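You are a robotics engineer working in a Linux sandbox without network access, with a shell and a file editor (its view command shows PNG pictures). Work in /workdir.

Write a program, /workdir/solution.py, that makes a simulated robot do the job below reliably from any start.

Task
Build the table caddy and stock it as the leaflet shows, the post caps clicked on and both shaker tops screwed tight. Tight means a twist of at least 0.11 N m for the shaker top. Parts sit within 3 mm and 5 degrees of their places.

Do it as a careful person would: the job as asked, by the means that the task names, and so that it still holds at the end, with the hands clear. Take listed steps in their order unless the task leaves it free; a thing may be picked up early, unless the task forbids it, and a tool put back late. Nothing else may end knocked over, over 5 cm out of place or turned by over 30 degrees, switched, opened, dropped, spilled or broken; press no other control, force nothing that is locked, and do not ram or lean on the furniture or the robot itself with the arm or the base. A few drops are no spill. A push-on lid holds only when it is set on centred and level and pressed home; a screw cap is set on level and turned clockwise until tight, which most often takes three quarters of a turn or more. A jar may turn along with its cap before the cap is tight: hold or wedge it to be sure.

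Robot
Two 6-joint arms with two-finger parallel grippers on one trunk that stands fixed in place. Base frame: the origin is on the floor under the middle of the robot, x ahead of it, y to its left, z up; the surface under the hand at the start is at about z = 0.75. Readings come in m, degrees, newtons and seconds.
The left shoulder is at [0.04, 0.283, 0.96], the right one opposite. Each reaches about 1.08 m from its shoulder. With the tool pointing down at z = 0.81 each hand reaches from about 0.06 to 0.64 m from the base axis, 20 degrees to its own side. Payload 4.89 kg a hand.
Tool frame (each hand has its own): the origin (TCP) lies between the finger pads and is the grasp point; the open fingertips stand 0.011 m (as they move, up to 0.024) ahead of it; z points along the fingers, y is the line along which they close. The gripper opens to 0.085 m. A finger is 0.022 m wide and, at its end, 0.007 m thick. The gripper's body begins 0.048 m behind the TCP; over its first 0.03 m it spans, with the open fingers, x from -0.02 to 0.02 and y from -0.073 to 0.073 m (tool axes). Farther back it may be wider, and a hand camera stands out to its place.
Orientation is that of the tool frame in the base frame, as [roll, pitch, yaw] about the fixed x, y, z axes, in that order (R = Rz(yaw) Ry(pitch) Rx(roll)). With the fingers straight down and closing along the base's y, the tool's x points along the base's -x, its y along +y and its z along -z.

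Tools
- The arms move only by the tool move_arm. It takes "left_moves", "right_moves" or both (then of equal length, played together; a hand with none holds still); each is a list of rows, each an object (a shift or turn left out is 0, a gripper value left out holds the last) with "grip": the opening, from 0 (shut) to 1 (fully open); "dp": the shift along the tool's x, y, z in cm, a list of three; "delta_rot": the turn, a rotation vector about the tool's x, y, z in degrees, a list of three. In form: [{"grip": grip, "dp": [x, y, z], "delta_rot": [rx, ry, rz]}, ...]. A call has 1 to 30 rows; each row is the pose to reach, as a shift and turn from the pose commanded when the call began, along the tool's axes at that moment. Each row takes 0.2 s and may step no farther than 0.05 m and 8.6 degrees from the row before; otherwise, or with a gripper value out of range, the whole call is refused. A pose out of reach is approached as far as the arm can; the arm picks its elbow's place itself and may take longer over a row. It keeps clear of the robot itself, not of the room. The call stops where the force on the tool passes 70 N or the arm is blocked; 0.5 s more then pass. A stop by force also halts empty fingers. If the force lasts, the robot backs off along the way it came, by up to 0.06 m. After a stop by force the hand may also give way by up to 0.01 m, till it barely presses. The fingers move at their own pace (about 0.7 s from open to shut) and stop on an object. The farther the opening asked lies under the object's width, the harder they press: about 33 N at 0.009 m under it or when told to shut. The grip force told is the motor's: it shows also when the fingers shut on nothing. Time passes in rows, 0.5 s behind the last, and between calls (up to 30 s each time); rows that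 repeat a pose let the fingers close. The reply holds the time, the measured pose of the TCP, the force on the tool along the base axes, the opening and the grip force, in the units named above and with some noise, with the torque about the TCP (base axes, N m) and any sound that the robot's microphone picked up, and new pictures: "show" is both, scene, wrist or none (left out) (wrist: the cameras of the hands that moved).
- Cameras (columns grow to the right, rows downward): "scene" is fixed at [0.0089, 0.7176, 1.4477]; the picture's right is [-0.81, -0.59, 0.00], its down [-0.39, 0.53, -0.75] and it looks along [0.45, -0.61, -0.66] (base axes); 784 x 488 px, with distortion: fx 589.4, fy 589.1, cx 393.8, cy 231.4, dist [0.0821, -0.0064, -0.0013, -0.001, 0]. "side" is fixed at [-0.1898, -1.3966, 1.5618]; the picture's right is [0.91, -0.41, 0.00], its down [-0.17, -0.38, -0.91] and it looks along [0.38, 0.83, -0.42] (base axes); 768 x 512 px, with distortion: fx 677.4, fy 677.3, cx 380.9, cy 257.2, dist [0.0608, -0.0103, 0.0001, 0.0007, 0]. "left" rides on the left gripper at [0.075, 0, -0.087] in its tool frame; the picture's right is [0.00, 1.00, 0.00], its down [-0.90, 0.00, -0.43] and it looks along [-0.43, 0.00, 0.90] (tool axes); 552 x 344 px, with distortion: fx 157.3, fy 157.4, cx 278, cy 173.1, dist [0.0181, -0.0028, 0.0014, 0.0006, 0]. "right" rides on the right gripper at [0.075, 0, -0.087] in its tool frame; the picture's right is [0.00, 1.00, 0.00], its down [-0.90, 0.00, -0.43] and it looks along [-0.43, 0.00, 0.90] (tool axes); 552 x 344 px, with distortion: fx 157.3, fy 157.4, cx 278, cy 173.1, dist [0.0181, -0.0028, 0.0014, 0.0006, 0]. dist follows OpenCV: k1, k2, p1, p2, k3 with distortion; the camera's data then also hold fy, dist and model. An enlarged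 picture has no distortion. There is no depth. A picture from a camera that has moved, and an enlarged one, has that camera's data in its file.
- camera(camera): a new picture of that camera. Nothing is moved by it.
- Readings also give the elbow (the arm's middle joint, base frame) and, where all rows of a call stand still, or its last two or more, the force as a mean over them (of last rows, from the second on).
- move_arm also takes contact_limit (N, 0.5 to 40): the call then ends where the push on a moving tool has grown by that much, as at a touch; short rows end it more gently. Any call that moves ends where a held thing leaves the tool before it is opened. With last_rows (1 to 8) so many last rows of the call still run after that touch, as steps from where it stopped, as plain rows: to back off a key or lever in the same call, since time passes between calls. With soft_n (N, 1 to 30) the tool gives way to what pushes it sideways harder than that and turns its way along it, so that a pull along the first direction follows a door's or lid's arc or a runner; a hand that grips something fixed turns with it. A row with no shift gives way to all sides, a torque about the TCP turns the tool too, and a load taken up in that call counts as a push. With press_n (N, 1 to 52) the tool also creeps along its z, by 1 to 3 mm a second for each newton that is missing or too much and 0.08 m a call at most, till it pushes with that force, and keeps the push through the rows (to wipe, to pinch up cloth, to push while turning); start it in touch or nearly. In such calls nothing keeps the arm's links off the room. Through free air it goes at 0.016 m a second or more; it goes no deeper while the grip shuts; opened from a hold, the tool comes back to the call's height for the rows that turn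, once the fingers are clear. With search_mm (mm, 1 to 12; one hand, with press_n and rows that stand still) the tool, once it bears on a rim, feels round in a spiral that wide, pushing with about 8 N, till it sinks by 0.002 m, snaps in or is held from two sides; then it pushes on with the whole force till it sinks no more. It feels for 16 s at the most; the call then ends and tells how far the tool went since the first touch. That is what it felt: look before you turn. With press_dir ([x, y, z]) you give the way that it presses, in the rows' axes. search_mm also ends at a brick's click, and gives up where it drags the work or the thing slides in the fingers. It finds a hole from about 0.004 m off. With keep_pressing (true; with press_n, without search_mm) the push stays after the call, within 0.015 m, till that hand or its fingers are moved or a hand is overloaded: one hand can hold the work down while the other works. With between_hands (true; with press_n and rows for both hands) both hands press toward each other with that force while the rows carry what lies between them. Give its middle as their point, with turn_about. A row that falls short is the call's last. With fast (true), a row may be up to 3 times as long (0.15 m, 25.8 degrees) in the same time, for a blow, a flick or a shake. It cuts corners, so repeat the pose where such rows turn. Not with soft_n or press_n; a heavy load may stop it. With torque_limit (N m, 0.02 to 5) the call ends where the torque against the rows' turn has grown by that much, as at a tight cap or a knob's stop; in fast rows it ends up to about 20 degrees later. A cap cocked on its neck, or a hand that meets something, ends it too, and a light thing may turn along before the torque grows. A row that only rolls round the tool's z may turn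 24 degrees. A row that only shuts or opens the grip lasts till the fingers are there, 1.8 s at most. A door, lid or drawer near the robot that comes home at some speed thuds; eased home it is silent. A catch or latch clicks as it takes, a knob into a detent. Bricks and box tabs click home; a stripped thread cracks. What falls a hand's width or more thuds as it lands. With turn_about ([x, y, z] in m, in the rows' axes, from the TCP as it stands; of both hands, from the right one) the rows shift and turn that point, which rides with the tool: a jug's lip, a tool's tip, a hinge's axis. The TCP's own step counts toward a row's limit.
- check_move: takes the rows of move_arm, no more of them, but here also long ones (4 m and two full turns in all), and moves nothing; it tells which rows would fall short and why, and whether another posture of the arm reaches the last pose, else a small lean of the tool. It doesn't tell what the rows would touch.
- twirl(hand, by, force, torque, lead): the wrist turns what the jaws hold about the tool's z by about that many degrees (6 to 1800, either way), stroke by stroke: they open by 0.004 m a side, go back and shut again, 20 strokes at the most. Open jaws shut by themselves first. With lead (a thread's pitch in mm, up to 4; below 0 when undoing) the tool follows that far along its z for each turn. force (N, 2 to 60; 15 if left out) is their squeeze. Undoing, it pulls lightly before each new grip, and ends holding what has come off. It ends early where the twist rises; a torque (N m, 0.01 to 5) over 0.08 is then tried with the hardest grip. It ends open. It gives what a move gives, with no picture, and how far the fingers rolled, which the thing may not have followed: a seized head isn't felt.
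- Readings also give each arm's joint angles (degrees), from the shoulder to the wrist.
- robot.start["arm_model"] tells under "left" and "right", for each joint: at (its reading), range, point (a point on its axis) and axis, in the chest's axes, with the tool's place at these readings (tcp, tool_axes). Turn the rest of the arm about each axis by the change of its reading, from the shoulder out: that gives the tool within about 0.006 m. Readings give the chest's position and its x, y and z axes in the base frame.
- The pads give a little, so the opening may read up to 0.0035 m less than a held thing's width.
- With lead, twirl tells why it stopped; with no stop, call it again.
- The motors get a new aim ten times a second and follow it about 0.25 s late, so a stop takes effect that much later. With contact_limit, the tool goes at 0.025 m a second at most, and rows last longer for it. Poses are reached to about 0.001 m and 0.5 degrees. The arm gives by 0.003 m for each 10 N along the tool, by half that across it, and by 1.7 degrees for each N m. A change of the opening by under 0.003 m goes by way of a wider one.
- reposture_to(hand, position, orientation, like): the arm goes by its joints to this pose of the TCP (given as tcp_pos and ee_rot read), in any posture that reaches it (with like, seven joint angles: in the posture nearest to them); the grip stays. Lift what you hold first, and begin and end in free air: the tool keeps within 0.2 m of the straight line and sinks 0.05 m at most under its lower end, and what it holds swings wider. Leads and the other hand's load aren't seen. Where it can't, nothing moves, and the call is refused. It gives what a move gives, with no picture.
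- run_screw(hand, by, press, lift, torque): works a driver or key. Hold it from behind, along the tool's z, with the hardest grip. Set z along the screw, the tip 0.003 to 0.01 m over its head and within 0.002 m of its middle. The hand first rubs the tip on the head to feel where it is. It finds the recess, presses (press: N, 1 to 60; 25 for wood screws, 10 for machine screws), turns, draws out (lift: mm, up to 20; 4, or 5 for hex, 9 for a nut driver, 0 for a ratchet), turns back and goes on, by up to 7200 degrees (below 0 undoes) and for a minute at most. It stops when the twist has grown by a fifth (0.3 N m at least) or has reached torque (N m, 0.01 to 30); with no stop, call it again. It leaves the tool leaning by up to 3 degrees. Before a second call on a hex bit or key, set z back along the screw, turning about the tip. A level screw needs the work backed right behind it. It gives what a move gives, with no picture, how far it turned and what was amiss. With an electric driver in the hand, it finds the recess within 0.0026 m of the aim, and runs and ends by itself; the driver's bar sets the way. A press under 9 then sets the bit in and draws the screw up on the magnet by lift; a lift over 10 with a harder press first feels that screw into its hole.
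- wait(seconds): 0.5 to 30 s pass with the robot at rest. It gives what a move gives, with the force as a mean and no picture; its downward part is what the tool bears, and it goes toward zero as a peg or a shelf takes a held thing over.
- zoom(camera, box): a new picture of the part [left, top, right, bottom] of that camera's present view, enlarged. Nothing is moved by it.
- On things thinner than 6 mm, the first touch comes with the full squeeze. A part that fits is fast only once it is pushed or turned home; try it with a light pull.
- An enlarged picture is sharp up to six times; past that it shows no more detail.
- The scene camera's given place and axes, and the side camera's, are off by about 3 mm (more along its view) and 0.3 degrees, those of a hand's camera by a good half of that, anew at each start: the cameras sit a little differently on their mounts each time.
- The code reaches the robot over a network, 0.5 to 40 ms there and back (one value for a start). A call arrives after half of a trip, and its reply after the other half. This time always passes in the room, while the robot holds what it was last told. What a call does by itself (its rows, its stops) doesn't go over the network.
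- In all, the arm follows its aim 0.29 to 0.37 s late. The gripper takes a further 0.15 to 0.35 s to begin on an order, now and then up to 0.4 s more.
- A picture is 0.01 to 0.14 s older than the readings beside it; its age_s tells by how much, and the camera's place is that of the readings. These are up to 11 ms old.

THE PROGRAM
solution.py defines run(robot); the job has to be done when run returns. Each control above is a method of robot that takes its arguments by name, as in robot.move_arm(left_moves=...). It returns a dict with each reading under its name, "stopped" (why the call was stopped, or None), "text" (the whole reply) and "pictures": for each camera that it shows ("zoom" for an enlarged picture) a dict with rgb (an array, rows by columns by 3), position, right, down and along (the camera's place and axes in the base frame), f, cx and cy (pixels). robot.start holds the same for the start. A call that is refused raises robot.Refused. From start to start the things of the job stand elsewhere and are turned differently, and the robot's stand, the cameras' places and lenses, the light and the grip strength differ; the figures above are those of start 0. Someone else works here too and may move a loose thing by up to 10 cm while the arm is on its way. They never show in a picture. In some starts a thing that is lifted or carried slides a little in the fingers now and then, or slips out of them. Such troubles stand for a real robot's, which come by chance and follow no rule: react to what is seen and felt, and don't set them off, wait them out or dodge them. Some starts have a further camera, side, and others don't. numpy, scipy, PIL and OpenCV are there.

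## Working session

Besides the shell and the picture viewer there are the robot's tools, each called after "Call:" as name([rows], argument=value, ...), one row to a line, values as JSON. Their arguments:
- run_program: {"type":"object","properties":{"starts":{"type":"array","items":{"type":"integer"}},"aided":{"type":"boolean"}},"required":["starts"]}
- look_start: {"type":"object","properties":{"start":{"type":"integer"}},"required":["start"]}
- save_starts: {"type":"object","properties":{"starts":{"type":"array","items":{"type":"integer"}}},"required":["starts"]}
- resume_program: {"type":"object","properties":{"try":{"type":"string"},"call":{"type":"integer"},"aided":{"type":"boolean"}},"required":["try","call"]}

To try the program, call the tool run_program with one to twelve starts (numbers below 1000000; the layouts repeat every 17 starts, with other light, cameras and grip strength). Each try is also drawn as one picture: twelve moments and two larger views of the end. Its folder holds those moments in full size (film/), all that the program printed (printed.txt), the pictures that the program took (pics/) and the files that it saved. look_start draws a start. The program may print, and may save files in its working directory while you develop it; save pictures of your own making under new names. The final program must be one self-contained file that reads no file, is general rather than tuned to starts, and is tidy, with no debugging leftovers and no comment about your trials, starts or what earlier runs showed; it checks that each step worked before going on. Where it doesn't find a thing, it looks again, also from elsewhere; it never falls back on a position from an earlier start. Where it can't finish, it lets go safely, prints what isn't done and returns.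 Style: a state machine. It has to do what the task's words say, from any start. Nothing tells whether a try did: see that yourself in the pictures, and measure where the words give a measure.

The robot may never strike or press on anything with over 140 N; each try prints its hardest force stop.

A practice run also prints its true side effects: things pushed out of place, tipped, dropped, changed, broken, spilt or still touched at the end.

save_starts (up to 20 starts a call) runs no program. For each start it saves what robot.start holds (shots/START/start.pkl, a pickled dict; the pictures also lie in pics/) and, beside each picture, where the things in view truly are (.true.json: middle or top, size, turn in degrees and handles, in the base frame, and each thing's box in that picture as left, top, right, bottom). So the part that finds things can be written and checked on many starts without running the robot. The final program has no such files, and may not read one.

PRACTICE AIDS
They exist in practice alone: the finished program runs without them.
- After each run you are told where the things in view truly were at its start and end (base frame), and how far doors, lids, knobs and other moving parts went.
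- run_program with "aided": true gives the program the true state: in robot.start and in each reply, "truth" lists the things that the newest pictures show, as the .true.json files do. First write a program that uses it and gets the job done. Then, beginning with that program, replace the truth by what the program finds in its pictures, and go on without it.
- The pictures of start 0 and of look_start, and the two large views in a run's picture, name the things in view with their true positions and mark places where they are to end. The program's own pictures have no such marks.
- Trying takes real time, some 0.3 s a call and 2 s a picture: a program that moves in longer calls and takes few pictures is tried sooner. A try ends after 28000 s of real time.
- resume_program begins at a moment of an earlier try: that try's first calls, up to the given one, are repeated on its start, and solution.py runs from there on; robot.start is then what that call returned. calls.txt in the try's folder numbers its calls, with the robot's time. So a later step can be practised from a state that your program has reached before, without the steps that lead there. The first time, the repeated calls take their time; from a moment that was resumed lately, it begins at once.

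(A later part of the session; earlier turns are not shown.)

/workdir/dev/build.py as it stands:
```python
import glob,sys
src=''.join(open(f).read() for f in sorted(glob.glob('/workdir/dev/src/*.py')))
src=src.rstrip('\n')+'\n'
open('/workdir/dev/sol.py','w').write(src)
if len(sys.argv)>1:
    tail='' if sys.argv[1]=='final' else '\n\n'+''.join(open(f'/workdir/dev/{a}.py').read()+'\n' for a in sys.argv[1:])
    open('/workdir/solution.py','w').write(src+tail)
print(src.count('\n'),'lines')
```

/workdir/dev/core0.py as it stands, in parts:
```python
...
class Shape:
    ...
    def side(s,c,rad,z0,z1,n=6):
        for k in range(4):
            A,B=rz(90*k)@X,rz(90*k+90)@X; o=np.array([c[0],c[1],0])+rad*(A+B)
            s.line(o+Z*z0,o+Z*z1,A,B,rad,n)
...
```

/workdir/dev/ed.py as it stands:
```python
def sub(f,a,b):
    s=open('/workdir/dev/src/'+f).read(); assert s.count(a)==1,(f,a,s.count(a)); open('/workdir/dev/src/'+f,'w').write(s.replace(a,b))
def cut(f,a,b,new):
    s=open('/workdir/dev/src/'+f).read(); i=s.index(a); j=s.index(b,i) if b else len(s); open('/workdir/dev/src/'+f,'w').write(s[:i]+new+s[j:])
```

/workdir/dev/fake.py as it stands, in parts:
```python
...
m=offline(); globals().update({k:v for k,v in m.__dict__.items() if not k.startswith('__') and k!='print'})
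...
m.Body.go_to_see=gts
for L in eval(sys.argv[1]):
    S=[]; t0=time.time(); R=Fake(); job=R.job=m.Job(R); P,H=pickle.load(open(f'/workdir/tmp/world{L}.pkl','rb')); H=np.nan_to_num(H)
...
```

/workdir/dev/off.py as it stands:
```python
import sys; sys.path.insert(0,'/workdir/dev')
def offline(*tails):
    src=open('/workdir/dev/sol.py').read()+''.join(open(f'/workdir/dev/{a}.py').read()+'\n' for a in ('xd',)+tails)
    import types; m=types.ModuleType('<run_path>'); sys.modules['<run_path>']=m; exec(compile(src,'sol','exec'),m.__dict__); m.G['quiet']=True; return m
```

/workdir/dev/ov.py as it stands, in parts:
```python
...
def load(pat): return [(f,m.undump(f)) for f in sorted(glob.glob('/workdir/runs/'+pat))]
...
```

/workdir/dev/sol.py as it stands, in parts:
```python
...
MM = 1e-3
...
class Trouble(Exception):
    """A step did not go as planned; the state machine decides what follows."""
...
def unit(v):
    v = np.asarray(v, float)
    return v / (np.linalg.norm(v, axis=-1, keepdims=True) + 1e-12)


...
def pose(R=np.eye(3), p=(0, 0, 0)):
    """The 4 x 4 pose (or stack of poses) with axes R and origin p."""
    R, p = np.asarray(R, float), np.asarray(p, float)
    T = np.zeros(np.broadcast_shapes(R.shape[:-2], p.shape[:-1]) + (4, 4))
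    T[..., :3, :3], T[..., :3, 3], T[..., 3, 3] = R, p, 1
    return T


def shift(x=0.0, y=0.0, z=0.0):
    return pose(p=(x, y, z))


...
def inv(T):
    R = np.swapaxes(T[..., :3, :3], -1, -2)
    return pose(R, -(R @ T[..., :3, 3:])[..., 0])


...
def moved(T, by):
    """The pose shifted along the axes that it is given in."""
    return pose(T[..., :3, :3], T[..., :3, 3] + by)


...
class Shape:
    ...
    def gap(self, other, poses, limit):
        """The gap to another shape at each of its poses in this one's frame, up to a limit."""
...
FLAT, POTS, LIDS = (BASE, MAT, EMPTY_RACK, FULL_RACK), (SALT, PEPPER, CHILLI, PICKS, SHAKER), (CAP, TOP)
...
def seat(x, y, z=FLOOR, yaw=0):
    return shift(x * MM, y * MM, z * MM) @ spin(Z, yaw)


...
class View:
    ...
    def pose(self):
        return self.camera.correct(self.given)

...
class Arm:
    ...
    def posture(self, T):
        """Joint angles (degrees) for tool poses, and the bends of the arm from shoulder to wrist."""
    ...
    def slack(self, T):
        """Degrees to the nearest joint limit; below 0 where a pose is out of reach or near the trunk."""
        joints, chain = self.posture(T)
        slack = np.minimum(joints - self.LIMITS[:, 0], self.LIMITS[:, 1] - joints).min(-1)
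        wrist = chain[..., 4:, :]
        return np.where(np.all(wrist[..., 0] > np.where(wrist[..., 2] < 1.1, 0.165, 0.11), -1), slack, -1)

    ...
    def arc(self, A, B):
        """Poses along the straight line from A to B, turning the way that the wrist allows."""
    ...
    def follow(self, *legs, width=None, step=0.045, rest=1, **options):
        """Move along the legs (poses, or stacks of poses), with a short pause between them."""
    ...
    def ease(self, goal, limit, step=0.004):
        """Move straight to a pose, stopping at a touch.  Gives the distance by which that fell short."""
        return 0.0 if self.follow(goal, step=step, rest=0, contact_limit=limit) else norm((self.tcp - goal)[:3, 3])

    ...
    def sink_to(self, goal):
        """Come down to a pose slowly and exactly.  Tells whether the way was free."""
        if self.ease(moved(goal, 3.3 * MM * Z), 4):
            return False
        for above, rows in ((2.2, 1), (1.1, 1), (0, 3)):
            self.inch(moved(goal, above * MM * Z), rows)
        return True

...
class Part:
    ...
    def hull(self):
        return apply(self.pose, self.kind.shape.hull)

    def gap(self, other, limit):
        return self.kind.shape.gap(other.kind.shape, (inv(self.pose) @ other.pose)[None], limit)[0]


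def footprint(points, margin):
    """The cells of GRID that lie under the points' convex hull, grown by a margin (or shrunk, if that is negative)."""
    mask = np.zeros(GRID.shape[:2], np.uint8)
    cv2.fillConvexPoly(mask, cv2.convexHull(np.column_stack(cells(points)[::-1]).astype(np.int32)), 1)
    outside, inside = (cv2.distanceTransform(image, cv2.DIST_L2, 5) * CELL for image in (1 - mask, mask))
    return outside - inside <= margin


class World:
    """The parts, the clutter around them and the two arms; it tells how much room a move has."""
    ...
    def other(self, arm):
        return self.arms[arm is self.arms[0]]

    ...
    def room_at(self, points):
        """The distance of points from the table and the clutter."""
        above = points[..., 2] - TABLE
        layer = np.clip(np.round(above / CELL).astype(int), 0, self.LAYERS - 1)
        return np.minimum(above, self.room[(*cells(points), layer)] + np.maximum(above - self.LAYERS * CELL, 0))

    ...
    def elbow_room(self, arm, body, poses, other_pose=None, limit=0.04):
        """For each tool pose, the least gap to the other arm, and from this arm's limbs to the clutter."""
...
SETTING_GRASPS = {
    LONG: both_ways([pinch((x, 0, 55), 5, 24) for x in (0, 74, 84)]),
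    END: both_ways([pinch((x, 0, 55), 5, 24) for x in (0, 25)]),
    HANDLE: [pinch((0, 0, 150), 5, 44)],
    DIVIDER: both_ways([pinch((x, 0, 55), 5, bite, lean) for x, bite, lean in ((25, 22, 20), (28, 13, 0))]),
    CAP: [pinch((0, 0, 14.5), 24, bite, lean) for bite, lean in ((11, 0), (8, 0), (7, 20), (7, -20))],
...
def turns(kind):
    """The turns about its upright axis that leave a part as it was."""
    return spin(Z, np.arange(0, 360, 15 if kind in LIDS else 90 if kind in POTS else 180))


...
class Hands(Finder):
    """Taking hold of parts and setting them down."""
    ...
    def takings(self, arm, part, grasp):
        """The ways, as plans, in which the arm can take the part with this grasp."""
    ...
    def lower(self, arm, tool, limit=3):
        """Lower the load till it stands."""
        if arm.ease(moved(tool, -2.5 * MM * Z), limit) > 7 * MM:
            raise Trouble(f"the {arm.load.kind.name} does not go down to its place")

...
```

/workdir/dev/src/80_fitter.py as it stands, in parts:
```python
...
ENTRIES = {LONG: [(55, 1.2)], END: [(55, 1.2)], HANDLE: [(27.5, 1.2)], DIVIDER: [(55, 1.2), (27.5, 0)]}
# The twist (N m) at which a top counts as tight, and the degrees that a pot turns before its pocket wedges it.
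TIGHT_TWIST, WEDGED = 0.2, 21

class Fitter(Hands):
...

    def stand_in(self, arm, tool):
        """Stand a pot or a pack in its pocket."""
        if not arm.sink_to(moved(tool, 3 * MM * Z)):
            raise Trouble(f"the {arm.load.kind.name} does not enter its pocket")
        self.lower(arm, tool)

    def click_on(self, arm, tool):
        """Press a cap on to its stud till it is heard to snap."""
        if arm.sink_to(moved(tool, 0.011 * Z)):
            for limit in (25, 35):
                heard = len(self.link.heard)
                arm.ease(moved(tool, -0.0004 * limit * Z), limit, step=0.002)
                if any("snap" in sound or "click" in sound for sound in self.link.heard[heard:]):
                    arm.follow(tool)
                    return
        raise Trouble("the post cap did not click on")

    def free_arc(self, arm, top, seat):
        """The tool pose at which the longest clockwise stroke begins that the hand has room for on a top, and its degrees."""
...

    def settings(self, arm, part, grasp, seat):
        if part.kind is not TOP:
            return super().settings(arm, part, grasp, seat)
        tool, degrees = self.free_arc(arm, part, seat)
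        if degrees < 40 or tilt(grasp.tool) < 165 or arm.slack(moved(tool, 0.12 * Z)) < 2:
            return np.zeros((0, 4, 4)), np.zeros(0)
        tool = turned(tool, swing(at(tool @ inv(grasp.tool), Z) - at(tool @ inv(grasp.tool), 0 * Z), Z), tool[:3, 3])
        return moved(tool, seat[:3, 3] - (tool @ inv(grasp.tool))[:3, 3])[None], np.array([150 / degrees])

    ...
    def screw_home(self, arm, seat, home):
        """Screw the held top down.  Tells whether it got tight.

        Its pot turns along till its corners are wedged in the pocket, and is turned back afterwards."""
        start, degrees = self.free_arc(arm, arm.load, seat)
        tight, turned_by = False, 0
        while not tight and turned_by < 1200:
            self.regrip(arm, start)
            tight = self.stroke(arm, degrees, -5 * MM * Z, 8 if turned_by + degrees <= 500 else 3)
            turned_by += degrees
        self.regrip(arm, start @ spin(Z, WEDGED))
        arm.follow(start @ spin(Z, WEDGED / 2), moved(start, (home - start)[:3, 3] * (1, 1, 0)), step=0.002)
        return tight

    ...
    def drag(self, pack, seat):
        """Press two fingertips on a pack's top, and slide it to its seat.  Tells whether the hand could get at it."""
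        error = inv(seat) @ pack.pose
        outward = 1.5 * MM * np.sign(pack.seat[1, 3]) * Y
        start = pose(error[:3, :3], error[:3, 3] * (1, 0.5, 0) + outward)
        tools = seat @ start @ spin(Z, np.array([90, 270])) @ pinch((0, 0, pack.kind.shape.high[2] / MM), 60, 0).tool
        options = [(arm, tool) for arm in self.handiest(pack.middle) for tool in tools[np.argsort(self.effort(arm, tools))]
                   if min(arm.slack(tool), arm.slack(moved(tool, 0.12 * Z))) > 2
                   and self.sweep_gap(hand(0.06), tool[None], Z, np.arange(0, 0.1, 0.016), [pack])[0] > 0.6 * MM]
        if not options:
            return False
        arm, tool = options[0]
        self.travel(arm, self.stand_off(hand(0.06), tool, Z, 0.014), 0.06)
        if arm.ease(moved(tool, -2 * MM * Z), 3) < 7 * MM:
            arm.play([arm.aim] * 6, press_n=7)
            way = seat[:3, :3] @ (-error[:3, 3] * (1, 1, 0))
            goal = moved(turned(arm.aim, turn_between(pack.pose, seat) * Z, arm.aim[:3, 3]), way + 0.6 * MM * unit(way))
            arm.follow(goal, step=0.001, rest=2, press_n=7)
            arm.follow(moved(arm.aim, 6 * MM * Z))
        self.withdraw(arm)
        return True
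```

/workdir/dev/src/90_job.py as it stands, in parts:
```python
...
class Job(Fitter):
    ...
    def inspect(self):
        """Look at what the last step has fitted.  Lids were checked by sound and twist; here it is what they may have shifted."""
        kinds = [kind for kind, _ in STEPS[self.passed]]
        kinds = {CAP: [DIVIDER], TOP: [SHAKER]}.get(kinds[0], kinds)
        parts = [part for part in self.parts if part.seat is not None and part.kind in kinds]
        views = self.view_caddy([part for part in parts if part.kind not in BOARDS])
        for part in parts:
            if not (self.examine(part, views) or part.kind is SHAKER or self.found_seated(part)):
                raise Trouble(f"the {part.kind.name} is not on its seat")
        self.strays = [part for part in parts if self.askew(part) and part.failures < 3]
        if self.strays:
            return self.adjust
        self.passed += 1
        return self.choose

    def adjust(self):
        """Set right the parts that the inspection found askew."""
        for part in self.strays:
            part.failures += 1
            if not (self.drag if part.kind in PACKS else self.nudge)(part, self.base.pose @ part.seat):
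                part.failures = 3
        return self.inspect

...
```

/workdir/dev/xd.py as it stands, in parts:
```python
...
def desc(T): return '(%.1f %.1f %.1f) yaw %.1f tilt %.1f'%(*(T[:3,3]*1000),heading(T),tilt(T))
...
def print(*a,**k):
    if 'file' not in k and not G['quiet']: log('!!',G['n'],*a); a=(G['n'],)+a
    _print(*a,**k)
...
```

```bash
cd /workdir; grep -E "^    (72[4-9]|73[0-5]|77[5-9]|78[0-6]|84[0-8]|86[1-6]|87[4-6]|88[7-9]|90[0-2]|91[3-5]|92[6-9]|93[0-4]|94[6-9]|95[0-7]) " runs/042*/log.txt | cut -c1-200; cat tmp/f4.txt | tail -30 | cut -c1-200
```

```text
    724 1199.0 r 4 w42  True [456.  211.3 863.8] err [ 0.1 -0.6  0.2] [ 0.3 -0.1  0.2] F=[-0.4  0.4  0.7] M=[-0.02 -0.02  0.02] w=41.6 
    725 1200.9 r 1 w0  True [455.9 211.3 864. ] err [ 0.  -0.6  0.4] [ 0.4 -0.1  0.2] F=[0.  0.1 0.6] M=[ 0.01 -0.02  0.  ] w=34.8 
    726 1206.8 r 21  torque_=0.2 True [455.6 211.5 863.8] err [-0.3 -0.4  0.2] [ 0.1 -0.1  0.1] F=[ 0.   0.  -0.5] M=[0.02 0.01 0.01] w=34.8 
    727 1208.4 r 4 w42  True [455.7 211.7 864.3] err [-0.2 -0.2  0.7] [0.2 0.  0. ] F=[0.4 1.4 0. ] M=[0.02 0.01 0.04] w=41.8 
    728 1209.9 r 1 w0  True [455.7 211.8 864.4] err [-0.2 -0.1  0.8] [0.2 0.  0. ] F=[-0.9  0.8  0.7] M=[0.02 0.   0.01] w=34.2 
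    729 1214.4 r 21  torque_=0.2 False [454.4 212.4 863.6] err [-1.5  0.5 -0. ] [ 0.4  0.1 24.8] F=[-0.2  1.1  1.6] M=[-0.01  0.02 -0.07] w=33.6 stopped in row 12 (right hand): the torque grew by the 
    730 1215.8 r 2 w42  True [454.  212.9 863.4] err [-0.4  0.5 -0.2] [-0.   0.   0.4] F=[-0.2  0.1  0.1] M=[0.01 0.01 0.04] w=42.1 
    731 1216.9 r 2   True [455.7 212.6 863.3] err [-0.2  0.7 -0.3] [-0.1 -0.1  0.3] F=[-0.1  0.   0.2] M=[0.02 0.01 0.04] w=42.1 
    732 1218.9 r 1 w0  True [455.6 212.5 863.3] err [-0.3  0.6 -0.3] [-0.  -0.   0.3] F=[-0.5 -1.  -0.2] M=[ 0.03  0.03 -0.01] w=34.3 
    733 1220.8 r 6   True [455.5 211.3 863.5] err [ 0.4  0.  -0.1] [ 0.1 -0.   0.3] F=[0.3 0.6 0.1] M=[ 0.01 -0.01 -0.03] w=34.3 
    734 1222.0 r 1 w39  True [455.4 211.3 863.5] err [ 0.3  0.  -0.1] [ 0.1 -0.   0.3] F=[-0.1  0.4  0.6] M=[-0.05  0.01  0.  ] w=39.5 
    735 1225.2 r 12   True [455.6 211.2 984.2] err [ 0.5 -0.1  0.6] [ 0.2 -0.1  0.3] F=[ 0.7 -1.  -0.4] M=[-0.02  0.04  0.03] w=39.5 
    775 1325.9 l 1 w0  True [455.2  41.4 864.5] err [ 0.2 -0.3 -0.3] [-0.4  0.1  0.1] F=[-0.2  0.3  0.3] M=[ 0.01  0.01 -0.02] w=34.7 
    777 1336.0 l 43  torque_=0.2 True [454.7  41.5 862.6] err [-0.3 -0.2 -2.2] [-0.2  0.4  0.5] F=[-3.1  0.6 -0.3] M=[0.01 0.01 0.12] w=33.4 
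    778 1338.4 l 7 w42  True [454.5  41.6 863.6] err [-0.5 -0.1 -1.2] [-0.2 -0.2  0.1] F=[ 0.  -0.3  0.4] M=[ 0.04  0.02 -0.02] w=41.9 
    779 1340.6 l 1 w0  True [454.3  41.6 863.6] err [-0.7 -0.1 -1.2] [-0.3 -0.1  0.1] F=[-1.9 -1.1  0.2] M=[0.   0.   0.02] w=33.9 
    780 1342.2 l 43  torque_=0.2 False [454.3  41.5 863.4] err [-0.7 -0.2 -1.4] [ -0.4   0.4 115.5] F=[-0.6 -0.2  1.3] M=[-0.03  0.06 -0.04] w=33.9 stopped in row 5 (left hand): the torque grew by the
    781 1343.9 l 2 w42  True [454.2  41.5 863.4] err [-0.1  0.   0. ] [-0.  0.  0.] F=[-0.1 -1.1  0.3] M=[ 0.02  0.   -0.01] w=42.1 
    782 1345.0 l 2   True [455.1  41.9 864.7] err [ 0.1  0.2 -0.1] [-0.3  0.   0. ] F=[0.3 0.3 0.1] M=[-0.01  0.03  0.02] w=42.1 
    783 1346.9 l 1 w0  True [454.1  41.9 864.6] err [-0.9  0.2 -0.2] [-0.1  0.   0.1] F=[-2.4 -1.6  0.1] M=[-0.09  0.13  0.04] w=34.7 
    784 1348.8 l 6   True [454.8  42.6 864.6] err [-0.2  0.1 -0.2] [-0.   0.   0.1] F=[ 0.2 -0.9  0.5] M=[-0.01 -0.02  0.  ] w=34.7 
    785 1350.5 l 1 w40  True [454.8  42.6 864.6] err [-0.2  0.1 -0.2] [-0.   0.   0.1] F=[-0.3  0.6 -0.1] M=[-0.02 -0.02  0.01] w=40.1 
    786 1353.4 l 11   True [454.6  42.9 978.7] err [-0.3  0.3 -0.1] [-0.   0.   0.1] F=[-0.6  0.3 -1.1] M=[ 0.01  0.01 -0.01] w=40.1 
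    840 1432.4 r 2   True [ 452.2  191.3 1017.2] err [-0.6 -0.4 -1.5] [-0.1 -0.1 -0.1] F=[-0.2  0.1 -1.2] M=[ 0.1   0.   -0.01] w=38.7 
    842 1441.5 r 39  contact=4 True [451.5 191.3 862.6] err [-1.3 -0.4 -0.6] [-0.1 -0.1 -0.1] F=[-0.2  0.3 -1.2] M=[ 0.08 -0.02 -0.01] w=38.7 
    843 1442.4 r 1   True [451.7 191.2 861.6] err [-1.1 -0.5 -0.5] [-0.1 -0.1 -0.1] F=[ 0.6  0.1 -0.7] M=[ 0.07  0.02 -0.01] w=38.7 
    844 1443.3 r 1   True [452.3 191.9 861. ] err [-0.5  0.2 -0. ] [-0.1 -0.1 -0.1] F=[-0.4  0.2 -1.3] M=[ 0.09 -0.03  0.03] w=38.7 
    845 1444.6 r 3   True [452.4 192.1 859.3] err [-0.4  0.4 -0.6] [-0.1 -0.1 -0.1] F=[-0.2  0.  -1.4] M=[ 0.08  0.04 -0.05] w=38.7 
    846 1445.8 r 2  contact=3 False [452.6 192.1 858.2] err [-0.2  0.4  3.8] [ 0.1 -0.2 -0.2] F=[-0.7 -0.5  1.8] M=[ 0.07 -0.02  0.  ] w=38.7 stopped in row 2 (right hand): the force on the tool chang
    847 1447.3 r 1 w44  True [452.8 192.  858.1] err [ 0.2 -0.1 -0.1] [-0.2  0.4  0.4] F=[-0.6  0.5  0. ] M=[-0.02 -0.04  0.04] w=43.7 
    848 1450.4 r 12   True [452.3 220.4 974.4] err [ 1.3  0.5 -0.5] [-0.2  0.4  0.4] F=[-0.7  0.4 -1.4] M=[-0.01  0.02 -0.02] w=43.7 
    861 1470.3 r 2   True [ 505.9  190.8 1048. ] err [-0.3  0.8  0.7] [-0.1 -0.1  0.1] F=[-1.   0.1 -0.8] M=[ 0.04 -0.02 -0.03] w=37.9 
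    863 1478.3 r 43  contact=4 False [506.8 189.6 924.2] err [ 0.6 -0.4 45.5] [-0.  -0.1  0.1] F=[ 1.   0.8 -0.8] M=[-0.01  0.01  0.04] w=37.9 stopped in row 4 (right hand): the force on the tool chan
    864 1479.3 l 1 w46  True [ 728.6  268.4 1137.8] err [ 0.4  0.3 -0.5] [ 0.1 -0.   0.3] F=[-0.1 -0.1  0.5] M=[-0.01 -0.02 -0.01] w=46.1 
    865 1480.5 l 2   True [ 728.6  268.4 1137.8] err [ 0.4  0.3 -0.5] [ 0.1 -0.   0.3] F=[-1.2  0.3 -0.2] M=[-0.03 -0.01 -0.02] w=46.1 
    866 1481.4 r 1 w0  True [506.1 190.5 924. ] err [-0.7  0.9 -0.2] [-0.1 -0.  -0.1] F=[ 0.8 -0.7 -0.9] M=[0.01 0.01 0.  ] w=37.9 
    874 1490.0 r 2   True [ 505.4  189.8 1046.1] err [-0.6 -0.3 -0.3] [0.1 0.3 0.1] F=[-0.3 -1.  -0.9] M=[ 0.01  0.02 -0.03] w=37.9 
    876 1497.9 r 42  contact=4 False [505.8 190.5 924. ] err [-0.2  0.4 44.8] [0.1 0.4 0.1] F=[-0.3  0.4  0.4] M=[0.05 0.02 0.01] w=37.9 stopped in row 3 (right hand): the force on the tool changed by
    887 1509.8 r 2   True [ 506.   190.7 1046.7] err [-0.8 -0.2 -0.2] [ 0.1 -0.2 -0.2] F=[ 0.4 -0.3 -0.5] M=[0.06 0.01 0.02] w=37.9 
    889 1517.7 r 42  contact=4 False [507.4 190.4 923.8] err [ 0.6 -0.5 44.1] [ 0.1 -0.3 -0.2] F=[1.  0.5 0.2] M=[ 0.03  0.03 -0.03] w=37.9 stopped in row 3 (right hand): the force on the tool changed
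    900 1529.4 r 2   True [ 506.4  191.1 1047. ] err [ 0.3  1.2 -0.4] [0.1 0.1 0.2] F=[ 0.3 -0.2 -0.4] M=[ 0.05  0.   -0.03] w=37.9 
    902 1537.4 r 43  contact=4 False [506.9 189.8 923.9] err [ 0.8 -0.1 44.7] [0.1 0.1 0.1] F=[ 0.3 -0.1  0.4] M=[ 0.05  0.05 -0.02] w=37.9 stopped in row 4 (right hand): the force on the tool changed
    913 1549.3 r 2   True [ 506.2  189.5 1045.7] err [-0.1 -0.4 -1.2] [-0.3 -0.2  0.2] F=[-0.6  0.  -0.7] M=[ 0.03 -0.04  0.  ] w=37.9 
    915 1557.1 r 42  contact=4 False [505.5 189.9 923.9] err [-0.8 -0.  44.8] [-0.3 -0.2  0.2] F=[ 0.1 -0.5  1.2] M=[ 0.   -0.01  0.05] w=37.9 stopped in row 3 (right hand): the force on the tool chan
    926 1569.1 r 2   True [ 506.1  190.6 1047.2] err [-0.1 -0.1  0.4] [ 0.5 -0.1 -0.2] F=[ 0.4 -0.4  0.3] M=[0.01 0.01 0.  ] w=37.9 
    928 1578.9 r 42  contact=4 True [506.3 191.5 879.3] err [0.1 0.8 0.2] [ 0.3  0.4 -0.2] F=[-0.5  0.3 -0.8] M=[0.   0.02 0.02] w=37.9 
    929 1579.8 r 1   True [506.6 190.8 878.3] err [0.4 0.1 0.3] [-0.1  0.  -0.1] F=[-0.2 -0.2  0.6] M=[ 0.01 -0.01  0.  ] w=37.9 
    930 1580.6 r 1   True [506.8 190.8 876. ] err [ 0.6  0.1 -0.9] [-0.1  0.  -0.1] F=[-0.1 -0.4 -1. ] M=[0.01 0.03 0.03] w=37.9 
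    931 1581.9 r 3   True [506.8 190.8 876.1] err [0.6 0.1 0.3] [-0.1  0.  -0.1] F=[-0.8  0.6 -0.9] M=[ 0.01 -0.02  0.02] w=37.9 
    932 1583.2 r 2  contact=3 False [505.6 191.2 871.6] err [-0.6  0.5  1.3] [-0.1  0.1 -0.1] F=[0.6 0.1 1.1] M=[0.02 0.04 0.  ] w=37.9 stopped in row 2 (right hand): the force on the tool changed by 
    933 1584.5 r 1 w43  True [506.1 190.5 871.7] err [ 0.5 -0.7  0.1] [ 0.4  0.3 -0.1] F=[ 0.5 -0.3  0. ] M=[ 0.03 -0.01 -0.01] w=43.0 
    934 1587.6 r 12   True [506.1 190.4 990.9] err [ 0.5 -0.8 -0.7] [ 0.4  0.3 -0.1] F=[-0.2  0.1  0.3] M=[-0.01 -0.01  0.  ] w=43.0 
    946 1599.8 l 8 w60  True [453.  131.9 908.5] err [ 0.6 -0.6  0.4] [ 0.3 -0.1  0.3] F=[-0.3  0.4 -0.8] M=[-0.05 -0.02  0.  ] w=60.1 
    947 1603.6 l 15  contact=3 False [452.5 130.8 854.9] err [ 0.1 -1.7  2.8] [ 0.2 -0.   0.2] F=[0.4 0.7 0.9] M=[ 0.   -0.01  0.  ] w=60.1 stopped in row 15 (left hand): the force on the tool changed
    948 1605.5 l 6  press_n=7 True [452.6 130.6 854.2] err [ 0.1 -0.2 -0.7] [0. 0. 0.] F=[-2.1  1.4  6.9] M=[-0.05  0.1  -0.02] w=60.9 
    949 1608.0 l 9  press_n=7 True [452.5 126.1 854.1] err [ 0.9  1.6 -0.1] [ 0.4 -0.1  0. ] F=[1.  1.  7.7] M=[0.11 0.04 0.03] w=60.9 
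    950 1609.1 l 2   True [451.9 125.5 855.8] err [-0.6 -0.6 -4.3] [-0.2  0.1 -0.1] F=[-0.1  0.4 -0.1] M=[0.01 0.   0.05] w=59.5 
    951 1612.4 l 13   True [452.  126.1 996. ] err [-0.   1.4 -2.1] [-0.2  0.1 -0.1] F=[-0.3  1.1  0.6] M=[ 0.01 -0.02  0.  ] w=59.5 
    952 1614.9 l 8 w60  True [507.9 128.  943. ] err [-0.6 -0.8 -1.7] [-0.2 -0.  -0.2] F=[-0.1  0.1  0.6] M=[ 0.03 -0.03 -0.05] w=59.5 
    953 1618.4 l 14  contact=3 False [507.6 128.1 891.9] err [-0.9 -0.7  3.2] [-0.1 -0.  -0.2] F=[-0.1  0.4  1.4] M=[ 0.07 -0.01 -0.01] w=59.5 stopped in row 14 (left hand): the force on the tool chan
    954 1620.3 l 6  press_n=7 True [507.6 128.  891.7] err [ 0.  -0.1 -0.2] [ 0.1 -0.1  0. ] F=[-0.7  0.3  7.2] M=[0.16 0.05 0.  ] w=60.1 
    955 1622.2 l 6  press_n=7 True [510.  125.9 891.7] err [-0.1 -0.  -0. ] [0.1 0.2 0.5] F=[-0.5  0.8  7.4] M=[0.05 0.03 0.  ] w=60.1 
    956 1623.3 l 2   True [509.3 126.8 894.7] err [-0.7  0.9 -3. ] [-0.   0.  -0.1] F=[0.  1.1 0.5] M=[ 0.    0.   -0.02] w=60.0 
    957 1626.0 l 10   True [508.7 127.  997.1] err [-1.3  1.1 -2.6] [ 0.  -0.1 -0.1] F=[ 0.3  0.2 -0.2] M=[-0.02  0.   -0.03] w=60.0 
 > seize sugar carton left cost 4.9 open 53 tool (492.4 87.9 827.9) yaw -165.3 tilt 171.2 grasp (59.0 0.0 78.1) yaw 180.0 tilt 171.2
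== 409 carry 719s real 36 cpu 37 sugar carton
== 410 fit 723s real 36 cpu 37 sugar carton
== 420 choose 744s real 37 cpu 37 sugar carton
== 420 take 744s real 37 cpu 37 napkin wad
 > seize napkin wad right cost 5.0 open 52 tool (625.1 -84.9 854.2) yaw -89.9 tilt 169.5 grasp (60.1 0.0 104.3) yaw 180.0 tilt 169.5
== 425 carry 754s real 37 cpu 38 napkin wad
Trouble: the right arm found no way.
== 426 recover 757s real 37 cpu 38 napkin wad
== 430 carry 760s real 37 cpu 38 napkin wad
Trouble: the right arm found no way.
== 430 recover 760s real 38 cpu 38 napkin wad
== 434 carry 763s real 38 cpu 38 napkin wad
Trouble: the right arm found no way.
== 434 recover 763s real 38 cpu 39 napkin wad
== 438 carry 766s real 38 cpu 39 napkin wad
Trouble: the right arm found no way.
== 438 recover 766s real 38 cpu 39 napkin wad
== 442 carry 770s real 38 cpu 39 napkin wad
Trouble: the right arm found no way.
== 442 recover 770s real 39 cpu 39 napkin wad
== 446 carry 773s real 39 cpu 39 napkin wad
Trouble: the right arm found no way.
== 446 recover 773s real 39 cpu 40 napkin wad
== 450 carry 776s real 39 cpu 40 napkin wad
Trouble: the right arm found no way.
== 450 recover 776s real 39 cpu 40 napkin wad
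== 454 stop 779s real 39 cpu 40 napkin wad
Not done: a napkin wad is not fitted.
4 long:l3 long:l4 end:l3 end:l3 hand:l3 divi:l3 divi:l3 post:r3 post:r3 post:r3 post:l3 salt:r4 chil:r4 pepp:r4 toot:r4 shak:r4 arc60 shak:r4 arc68 suga:l5 napk:r5 | 791s sim, 151 zooms, 40 cpu
```

View /workdir/runs/042_start0/film.png

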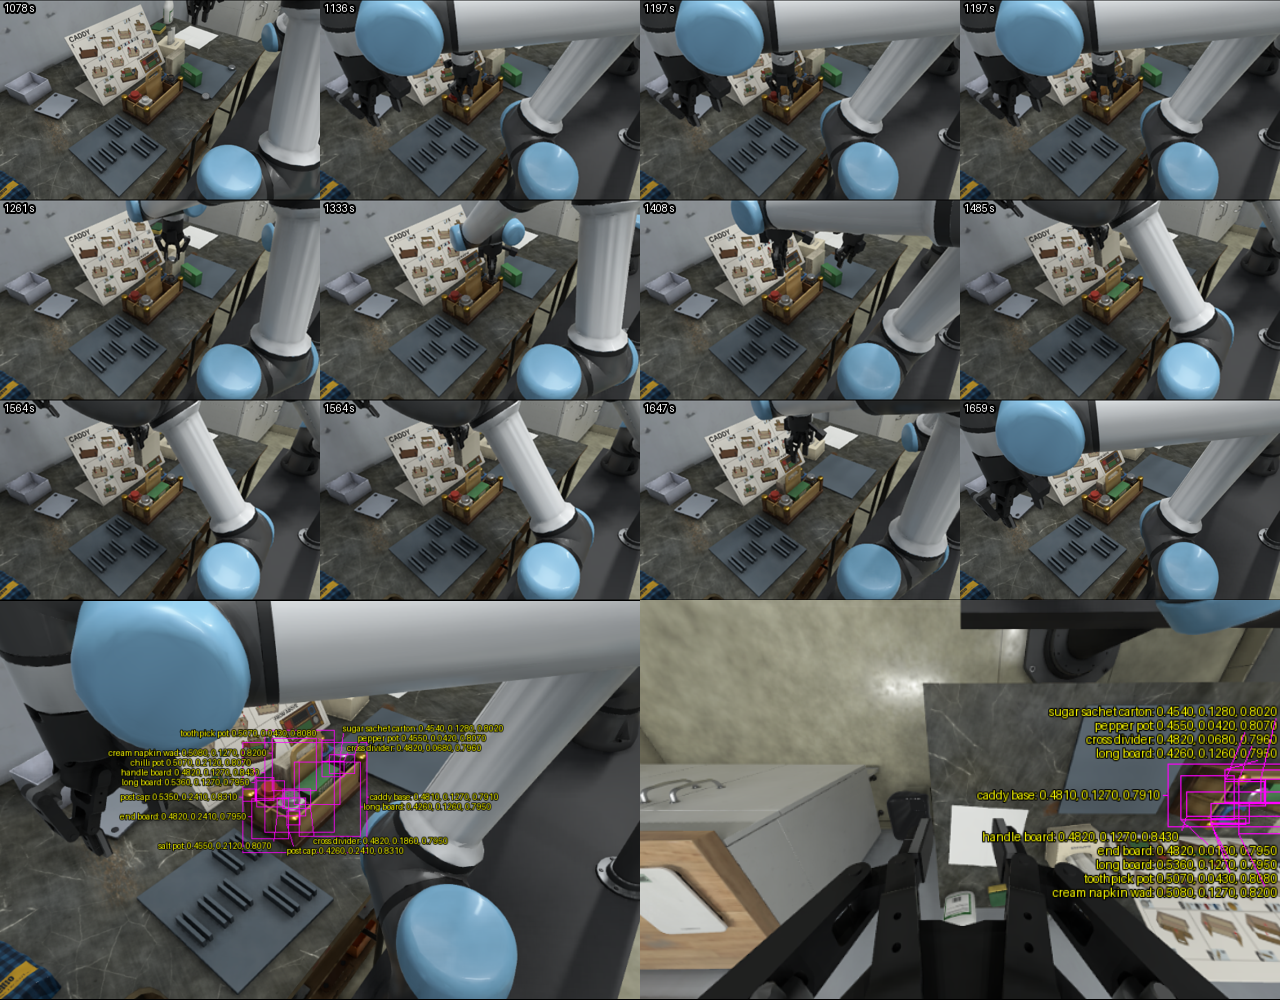

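```bash
cd /workdir; python3 - <<'E'
import sys; sys.path.insert(0,'dev')
from ed import *
f='80_fitter.py'
cut(f,'    def stand_in(self','    def click_on(','''    def stand_in(self, arm, tool):
        """Stand a pot or a pack in its pocket; where it catches on the rim, try a little to each side."""
        for x, y in ((0, 0), (3, 0), (-3, 0), (0, 2.5), (0, -2.5)):
            aside = self.base.pose[:3, :3] @ (x * MM, y * MM, 0)
            arm.follow(moved(tool, aside + (arm.aim - tool)[2, 3] * Z), rest=0)
            if not arm.ease(moved(tool, aside + 0.02 * Z), 4):
                if arm.sink_to(moved(tool, 3 * MM * Z)):
                    return self.lower(arm, tool)
                break
            arm.follow(moved(arm.aim, 4 * MM * Z), rest=0)
        raise Trouble(f"the {arm.load.kind.name} does not enter its pocket")

''')
sub(f,'''        Its pot turns along till its corners are wedged in the pocket, and is turned back afterwards."""
        start, degrees = self.free_arc(arm, arm.load, seat)
''','''        Its pot, slid to the middle of the pocket, turns along till its corners are wedged, and is turned back afterwards."""
        x, y, z = (inv(self.base.pose) @ seat)[:3, 3]
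        middle = self.base.pose @ shift(*np.sign((x, y)) * POCKET, z)
        arm.follow(moved(arm.aim, (middle - seat)[:3, 3]), step=0.002)
        start, degrees = self.free_arc(arm, arm.load, middle)
''')
sub(f,'''# The twist (N m) at which a top counts as tight, and the degrees that a pot turns before its pocket wedges it.
TIGHT_TWIST, WEDGED = 0.2, 21''','''# The twist (N m) at which a top counts as tight; the middle of a pot's pocket, and the degrees that the pot can turn in it.
TIGHT_TWIST, POCKET, WEDGED = 0.2, np.array([86.8, 26.8]) * MM, 27''')
sub(f,'way + 0.6 * MM * unit(way)','way + 1.6 * MM * unit(way)')
sub('90_job.py','part.failures < 3]','part.failures < 4]')
sub('90_job.py','part.failures = 3','part.failures = 4')
E
python3 dev/build.py; cat > tmp/dbg4.py <<'E'
import sys; sys.argv=['x',sys.argv[1]]
src=open('/workdir/dev/fake.py').read()
hook='''
_r=m.World.route
def route(self,arm,goal,width=None):
    r=_r(self,arm,goal,width)
    if r is None and arm.load and self.other(arm).parked:
        body=arm.body(); loads=[a.load for a in self.arms]; E=np.stack([arm.aim,goal])
        print('NOWAY',desc(arm.aim),desc(goal),'gap',self.gap(body,E,loads),'elbow',self.elbow_room(arm,body,E),'slack',arm.slack(E),arm.posture(E)[0])
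        for h in (0,.96,1.04,1.12,1.16):
            up,over=(moved(T,Z*max(h-T[2,3],0)) for T in E)
            for leg in (arm.arc(E[0],up),arm.arc(up,over),arm.arc(over,goal)): print(h,'sl %.1f gap %.1f el %.1f'%(arm.slack(leg).min(),self.gap(body,leg,loads).min()*1e3,self.elbow_room(arm,body,leg).min()*1e3),end=' | ')
            print()
        raise SystemError
    return r
m.World.route=route
'''
exec(src.replace('for L in eval(',hook+'for L in eval('))
E
timeout 280 python3 tmp/dbg4.py "[4]" 2>&1 | grep -A6 NOWAY | cut -c1-400 & timeout 280 python3 tmp/dbg4.py "[11]" 2>&1 | grep -A6 NOWAY | cut -c1-400; wait
```

```text
2102 lines
NOWAY (625.1 -33.9 904.2) yaw -89.7 tilt 169.5 (579.6 212.4 1043.8) yaw -90.9 tilt 167.0 gap [0.03 0.03] elbow [0.04 0.04] slack [ 52.59 -18.  ] [[ 26.41  34.39  79.74 109.46  99.41 -63.46]
 [ 43.9   65.95   0.    56.72  99.19 -44.5 ]]
0 sl 52.6 gap 30.0 el 40.0 | 0 sl -18.0 gap 5.3 el 40.0 | 0 sl -18.0 gap 26.7 el 40.0 | 
0.96 sl 52.6 gap 30.0 el 40.0 | 0.96 sl -18.0 gap 18.0 el 40.0 | 0.96 sl -18.0 gap 26.7 el 40.0 | 
1.04 sl 49.1 gap 30.0 el 40.0 | 1.04 sl -18.0 gap 26.7 el 40.0 | 1.04 sl -18.0 gap 26.7 el 40.0 | 
1.12 sl 37.6 gap 30.0 el 40.0 | 1.12 sl -18.0 gap 30.0 el 40.0 | 1.12 sl -18.0 gap 26.7 el 40.0 | 
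1.16 sl 30.2 gap 30.0 el 40.0 | 1.16 sl -18.0 gap 30.0 el 40.0 | 1.16 sl -18.0 gap 26.7 el 40.0 | 
NOWAY (625.1 -84.9 902.2) yaw -89.9 tilt 169.5 (639.9 149.1 1043.8) yaw -89.8 tilt 167.0 gap [0.03 0.03] elbow [0.04 0.04] slack [52.3  -7.41] [[ 22.52  30.87  86.04 112.87  99.7  -67.24]
 [ 38.03  60.69  10.59  63.24 100.24 -51.49]]
0 sl 52.3 gap 30.0 el 40.0 | 0 sl -7.4 gap -1.0 el 40.0 | 0 sl -7.4 gap 26.7 el 40.0 | 
0.96 sl 52.3 gap 30.0 el 40.0 | 0.96 sl -7.4 gap 0.0 el 40.0 | 0.96 sl -7.4 gap 26.7 el 40.0 | 
1.04 sl 52.3 gap 30.0 el 40.0 | 1.04 sl -7.4 gap 23.9 el 40.0 | 1.04 sl -7.4 gap 26.7 el 40.0 | 
1.12 sl 44.8 gap 30.0 el 40.0 | 1.12 sl -18.0 gap 30.0 el 40.0 | 1.12 sl -18.0 gap 26.7 el 40.0 | 
1.16 sl 38.0 gap 30.0 el 40.0 | 1.16 sl -18.0 gap 30.0 el 40.0 | 1.16 sl -18.0 gap 26.7 el 40.0 | 
```

```bash
cd /workdir; python3 - <<'E'
import sys; sys.path.insert(0,'dev')
from ed import *
f='75_hands.py'
sub(f,'''    def settings(self, arm, part, grasp, seat):
        """The tool poses, and their costs, with which the arm can set the part on its seat with this grasp."""
        tools = seat @ turns(part.kind) @ grasp.poise @ grasp.tool
        tools = tools[np.minimum(arm.slack(tools), arm.slack(moved(tools, 0.12 * Z))) > 2]
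''','''    def headroom(self, seat):
        """The rise that takes a part from its seat clear of the caddy."""
        return Z * (max(part.hull[:, 2].max() for part in self.parts if part is self.base or part.seat is not None) + 0.03 - seat[2, 3])

    def settings(self, arm, part, grasp, seat):
        """The tool poses, and their costs, with which the arm can set the part on its seat with this grasp."""
        tools = seat @ turns(part.kind) @ grasp.poise @ grasp.tool
        tools = tools[np.minimum(arm.slack(tools), arm.slack(moved(tools, self.headroom(seat)))) > 2]
''')
sub('80_fitter.py','arm.slack(moved(tool, 0.12 * Z)) < 2:','arm.slack(moved(tool, self.headroom(seat))) < 2:')
E
python3 dev/build.py; (timeout 280 python3 dev/fake.py "[4,11,5]" v > tmp/fa.txt 2>&1 & timeout 280 python3 dev/fake.py "[10,14]" v > tmp/fb.txt 2>&1 ; wait); grep -E "^[0-9]|Trouble|Not done" tmp/fa.txt tmp/fb.txt | cut -c1-330
```

```text
2106 lines
tmp/fa.txt:4 long:l3 long:l4 end:l3 end:l3 hand:l3 divi:l3 divi:l3 post:r3 post:r3 post:r3 post:l3 salt:r4 chil:r4 pepp:r4 toot:r4 shak:r4 arc120 shak:r4 arc120 suga:l5 napk:r5 | 807s sim, 163 zooms, 39 cpu
tmp/fa.txt:11 long:l3 long:l5 end:l3 end:l3 hand:l3 divi:l3 divi:l3 post:l3 post:r4 post:r3 post:r3 salt:r4 chil:r4 pepp:r4 toot:r4 shak:r4 arc120 shak:r4 arc120 suga:r5 napk:r5 | 785s sim, 163 zooms, 36 cpu
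tmp/fa.txt:Trouble: the hand cannot get at the post cap.
tmp/fa.txt:Trouble: the hand cannot get at the post cap.
tmp/fa.txt:Not done: a post cap is not fitted; a salt pot is not fitted; a chilli pot is not fitted; a pepper pot is not fitted; a toothpick pot is not fitted; a shaker top is not fitted; a shaker top is not fitted; a sugar carton is not fitted; a napkin wad is not fitted.
tmp/fa.txt:5 long:l3 long:l4 end:l3 end:l3 hand:l3 divi:l3 divi:l3 napk:l2 post:r3 post:r3 post:r3 shak:r2 suga:r1 | 531s sim, 106 zooms, 113 cpu
tmp/fb.txt:Trouble: the hand cannot get at the post cap.
tmp/fb.txt:Trouble: the hand cannot get at the post cap.
tmp/fb.txt:Trouble: the hand cannot get at the post cap.
tmp/fb.txt:Not done: a post cap is not fitted; a salt pot is not fitted; a chilli pot is not fitted; a pepper pot is not fitted; a toothpick pot is not fitted; a shaker top is not fitted; a shaker top is not fitted; a sugar carton is not fitted; a napkin wad is not fitted.
tmp/fb.txt:10 long:l3 long:l4 end:l3 end:l3 hand:l3 divi:l3 divi:l3 post:r3 post:r3 post:r3 pepp:r1 | 527s sim, 104 zooms, 34 cpu
tmp/fb.txt:Trouble: the hand cannot get at the post cap.
tmp/fb.txt:Trouble: the hand cannot get at the post cap.
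tmp/fb.txt:Trouble: the hand cannot get at the post cap.
tmp/fb.txt:Not done: a post cap is not fitted; a salt pot is not fitted; a chilli pot is not fitted; a pepper pot is not fitted; a toothpick pot is not fitted; a shaker top is not fitted; a shaker top is not fitted; a sugar carton is not fitted; a napkin wad is not fitted.
tmp/fb.txt:14 long:l3 long:l5 end:l3 end:l3 hand:l3 divi:l4 divi:l3 shak:l2 post:l3 post:r5 post:l3 napk:l2 | 536s sim, 106 zooms, 118 cpu
```

```bash
cd /workdir; cat > tmp/dbg5.py <<'E'
import sys; sys.argv=['x',sys.argv[1]]
src=open('/workdir/dev/fake.py').read()
hook='''
_d=m.Hands.detour
def detour(self,part,seat=None):
    if seat is not None:
        w=self.world
        print('NOPLAN',L,part.kind.name,desc(part.pose),'seat',desc(seat),'room',(w.room_at(part.middle+np.outer([0.02,.04,.06,.08,.1,.14],Z))*1e3).round())
        print('NOPLAN   near',[(o.kind.name,round(1e3*o.gap(part,.1))) for o in w.parts if o is not part and o.gap(part,.1)<.1])
        for g in SETTING_GRASPS[part.kind]:
            print('NOPLAN   ',[(a.name,len(self.settings(a,part,g,seat)[0]),len(self.takings(a,part,g)),round(a.slack(part.pose@turns(part.kind)@g.tool).max())) for a in self.arms])
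        img=np.dstack([np.clip(w.heights*1500,0,255),np.clip(w.clutter*1500,0,255),np.zeros_like(w.clutter)]).astype(np.uint8)
        for o in w.parts:
            if o.kind not in FLAT or o is self.base: img[footprint(o.hull,0)&~footprint(o.hull,-.006)]=(255,255,255) if o is not part else (0,0,255)
        cv2.imwrite('/workdir/tmp/np%d.png'%L,cv2.resize(img[::-1,::-1],None,fx=2,fy=2,interpolation=0))
        raise SystemError
    return _d(self,part,seat)
m.Hands.detour=detour
'''
exec(src.replace('for L in eval(',hook+'for L in eval('))
E
(timeout 280 python3 tmp/dbg5.py "[5,10,13]" 2>&1 | grep NOPLAN | cut -c1-400 >tmp/fa.txt & timeout 280 python3 tmp/dbg5.py "[14,16,9]" 2>&1 | grep  NOPLAN | cut -c1-400 >tmp/fb.txt; wait); cat tmp/fa.txt tmp/fb.txt; python3 -c "
import cv2,numpy as np
I=[cv2.imread('/workdir/tmp/np%d.png'%L) for L in (5,10,13,14,16,9)]; print(I[0].shape)
cv2.imwrite('/workdir/tmp/a.png',np.vstack([np.hstack(I[k:k+2]) for k in (0,2,4)]))"
```

```text
NOPLAN 5 post cap (675.5 -152.0 763.0) yaw 89.8 tilt 95.2 seat (630.0 200.0 819.4) yaw -165.0 tilt 0.0 room [32. 45. 57. 70. 79. 99.]
NOPLAN   near [('mat', 25), ('sugar carton', 85), ('napkin wad', 31), ('shaker top', 69)]
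NOPLAN    [('left', 22, 0, -18), ('right', 22, 0, -18)]
NOPLAN    [('left', 22, 0, -18), ('right', 22, 0, -18)]
NOPLAN    [('left', 21, 0, -18), ('right', 12, 0, -18)]
NOPLAN    [('left', 20, 0, -18), ('right', 13, 0, -18)]
NOPLAN 10 post cap (364.2 -310.3 749.9) yaw 48.6 tilt 0.0 seat (497.8 -137.0 819.4) yaw -122.2 tilt 0.0 room [ 27.  47.  67.  87. 107. 147.]
NOPLAN   near [('mat', -4), ('pepper pot', 69)]
NOPLAN    [('left', 22, 0, 47), ('right', 22, 0, 4)]
NOPLAN    [('left', 22, 0, 47), ('right', 22, 0, 5)]
NOPLAN    [('left', 21, 0, 44), ('right', 21, 0, 20)]
NOPLAN    [('left', 20, 0, 52), ('right', 20, 0, 18)]
NOPLAN 13 chilli pot (691.7 -353.1 760.1) yaw 114.7 tilt 15.3 seat (674.6 189.9 764.4) yaw -100.4 tilt 0.0 room [ 52.  59.  70.  85. 101. 137.]
NOPLAN   near [('mat', 5)]
NOPLAN    [('left', 3, 0, -18), ('right', 0, 4, 50)]
NOPLAN    [('left', 3, 0, -18), ('right', 0, 4, 50)]
NOPLAN    [('left', 3, 0, -18), ('right', 0, 4, 50)]
NOPLAN    [('left', 2, 0, -18), ('right', 0, 4, 50)]
NOPLAN    [('left', 2, 0, -18), ('right', 0, 4, 55)]
NOPLAN    [('left', 1, 0, -18), ('right', 0, 4, 57)]
NOPLAN 14 post cap (749.7 -105.9 765.5) yaw 2.0 tilt 112.8 seat (588.3 251.1 819.4) yaw -97.3 tilt 0.0 room [ 33.  51.  59.  71.  84. 115.]
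NOPLAN   near [('mat', 36), ('napkin wad', 39)]
NOPLAN    [('left', 22, 0, -18), ('right', 22, 0, -18)]
NOPLAN    [('left', 22, 0, -18), ('right', 22, 0, -19)]
NOPLAN    [('left', 22, 0, 11), ('right', 10, 0, -3)]
NOPLAN    [('left', 20, 0, 11), ('right', 11, 0, -3)]
NOPLAN 16 post cap (455.3 -3.4 757.9) yaw -7.0 tilt 0.0 seat (517.4 251.3 819.4) yaw -87.7 tilt 0.0 room [ 35.  55.  75.  95. 115. 155.]
NOPLAN   near [('base', 1), ('divider', 65), ('end board', 10), ('long board', 63), ('long board', 33), ('handle', 7), ('mat', 17), ('napkin wad', 48), ('pepper pot', 83), ('post cap', 51)]
NOPLAN    [('left', 22, 0, 46), ('right', 23, 0, 45)]
NOPLAN    [('left', 22, 0, 46), ('right', 23, 0, 45)]
NOPLAN    [('left', 21, 0, 61), ('right', 15, 0, 61)]
NOPLAN    [('left', 20, 0, 44), ('right', 14, 0, 45)]
NOPLAN 9 sugar carton (451.2 -94.4 757.9) yaw 90.1 tilt 0.0 seat (416.6 124.1 764.4) yaw -88.8 tilt 0.0 room [ 62.  82. 102. 122. 142. 182.]
NOPLAN   near [('base', 43), ('end board', 51), ('long board', 66), ('long board', 69), ('handle', 41), ('mat', 0), ('napkin wad', 35), ('toothpick pot', 64), ('shaker', 63), ('post cap', 54), ('post cap', 51)]
NOPLAN    [('left', 2, 0, 56), ('right', 2, 0, 47)]
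NOPLAN    [('left', 2, 0, 46), ('right', 2, 0, 46)]
NOPLAN    [('left', 2, 0, 56), ('right', 2, 0, 47)]
NOPLAN    [('left', 2, 0, 46), ('right', 2, 0, 46)]
(420, 740, 3)
```

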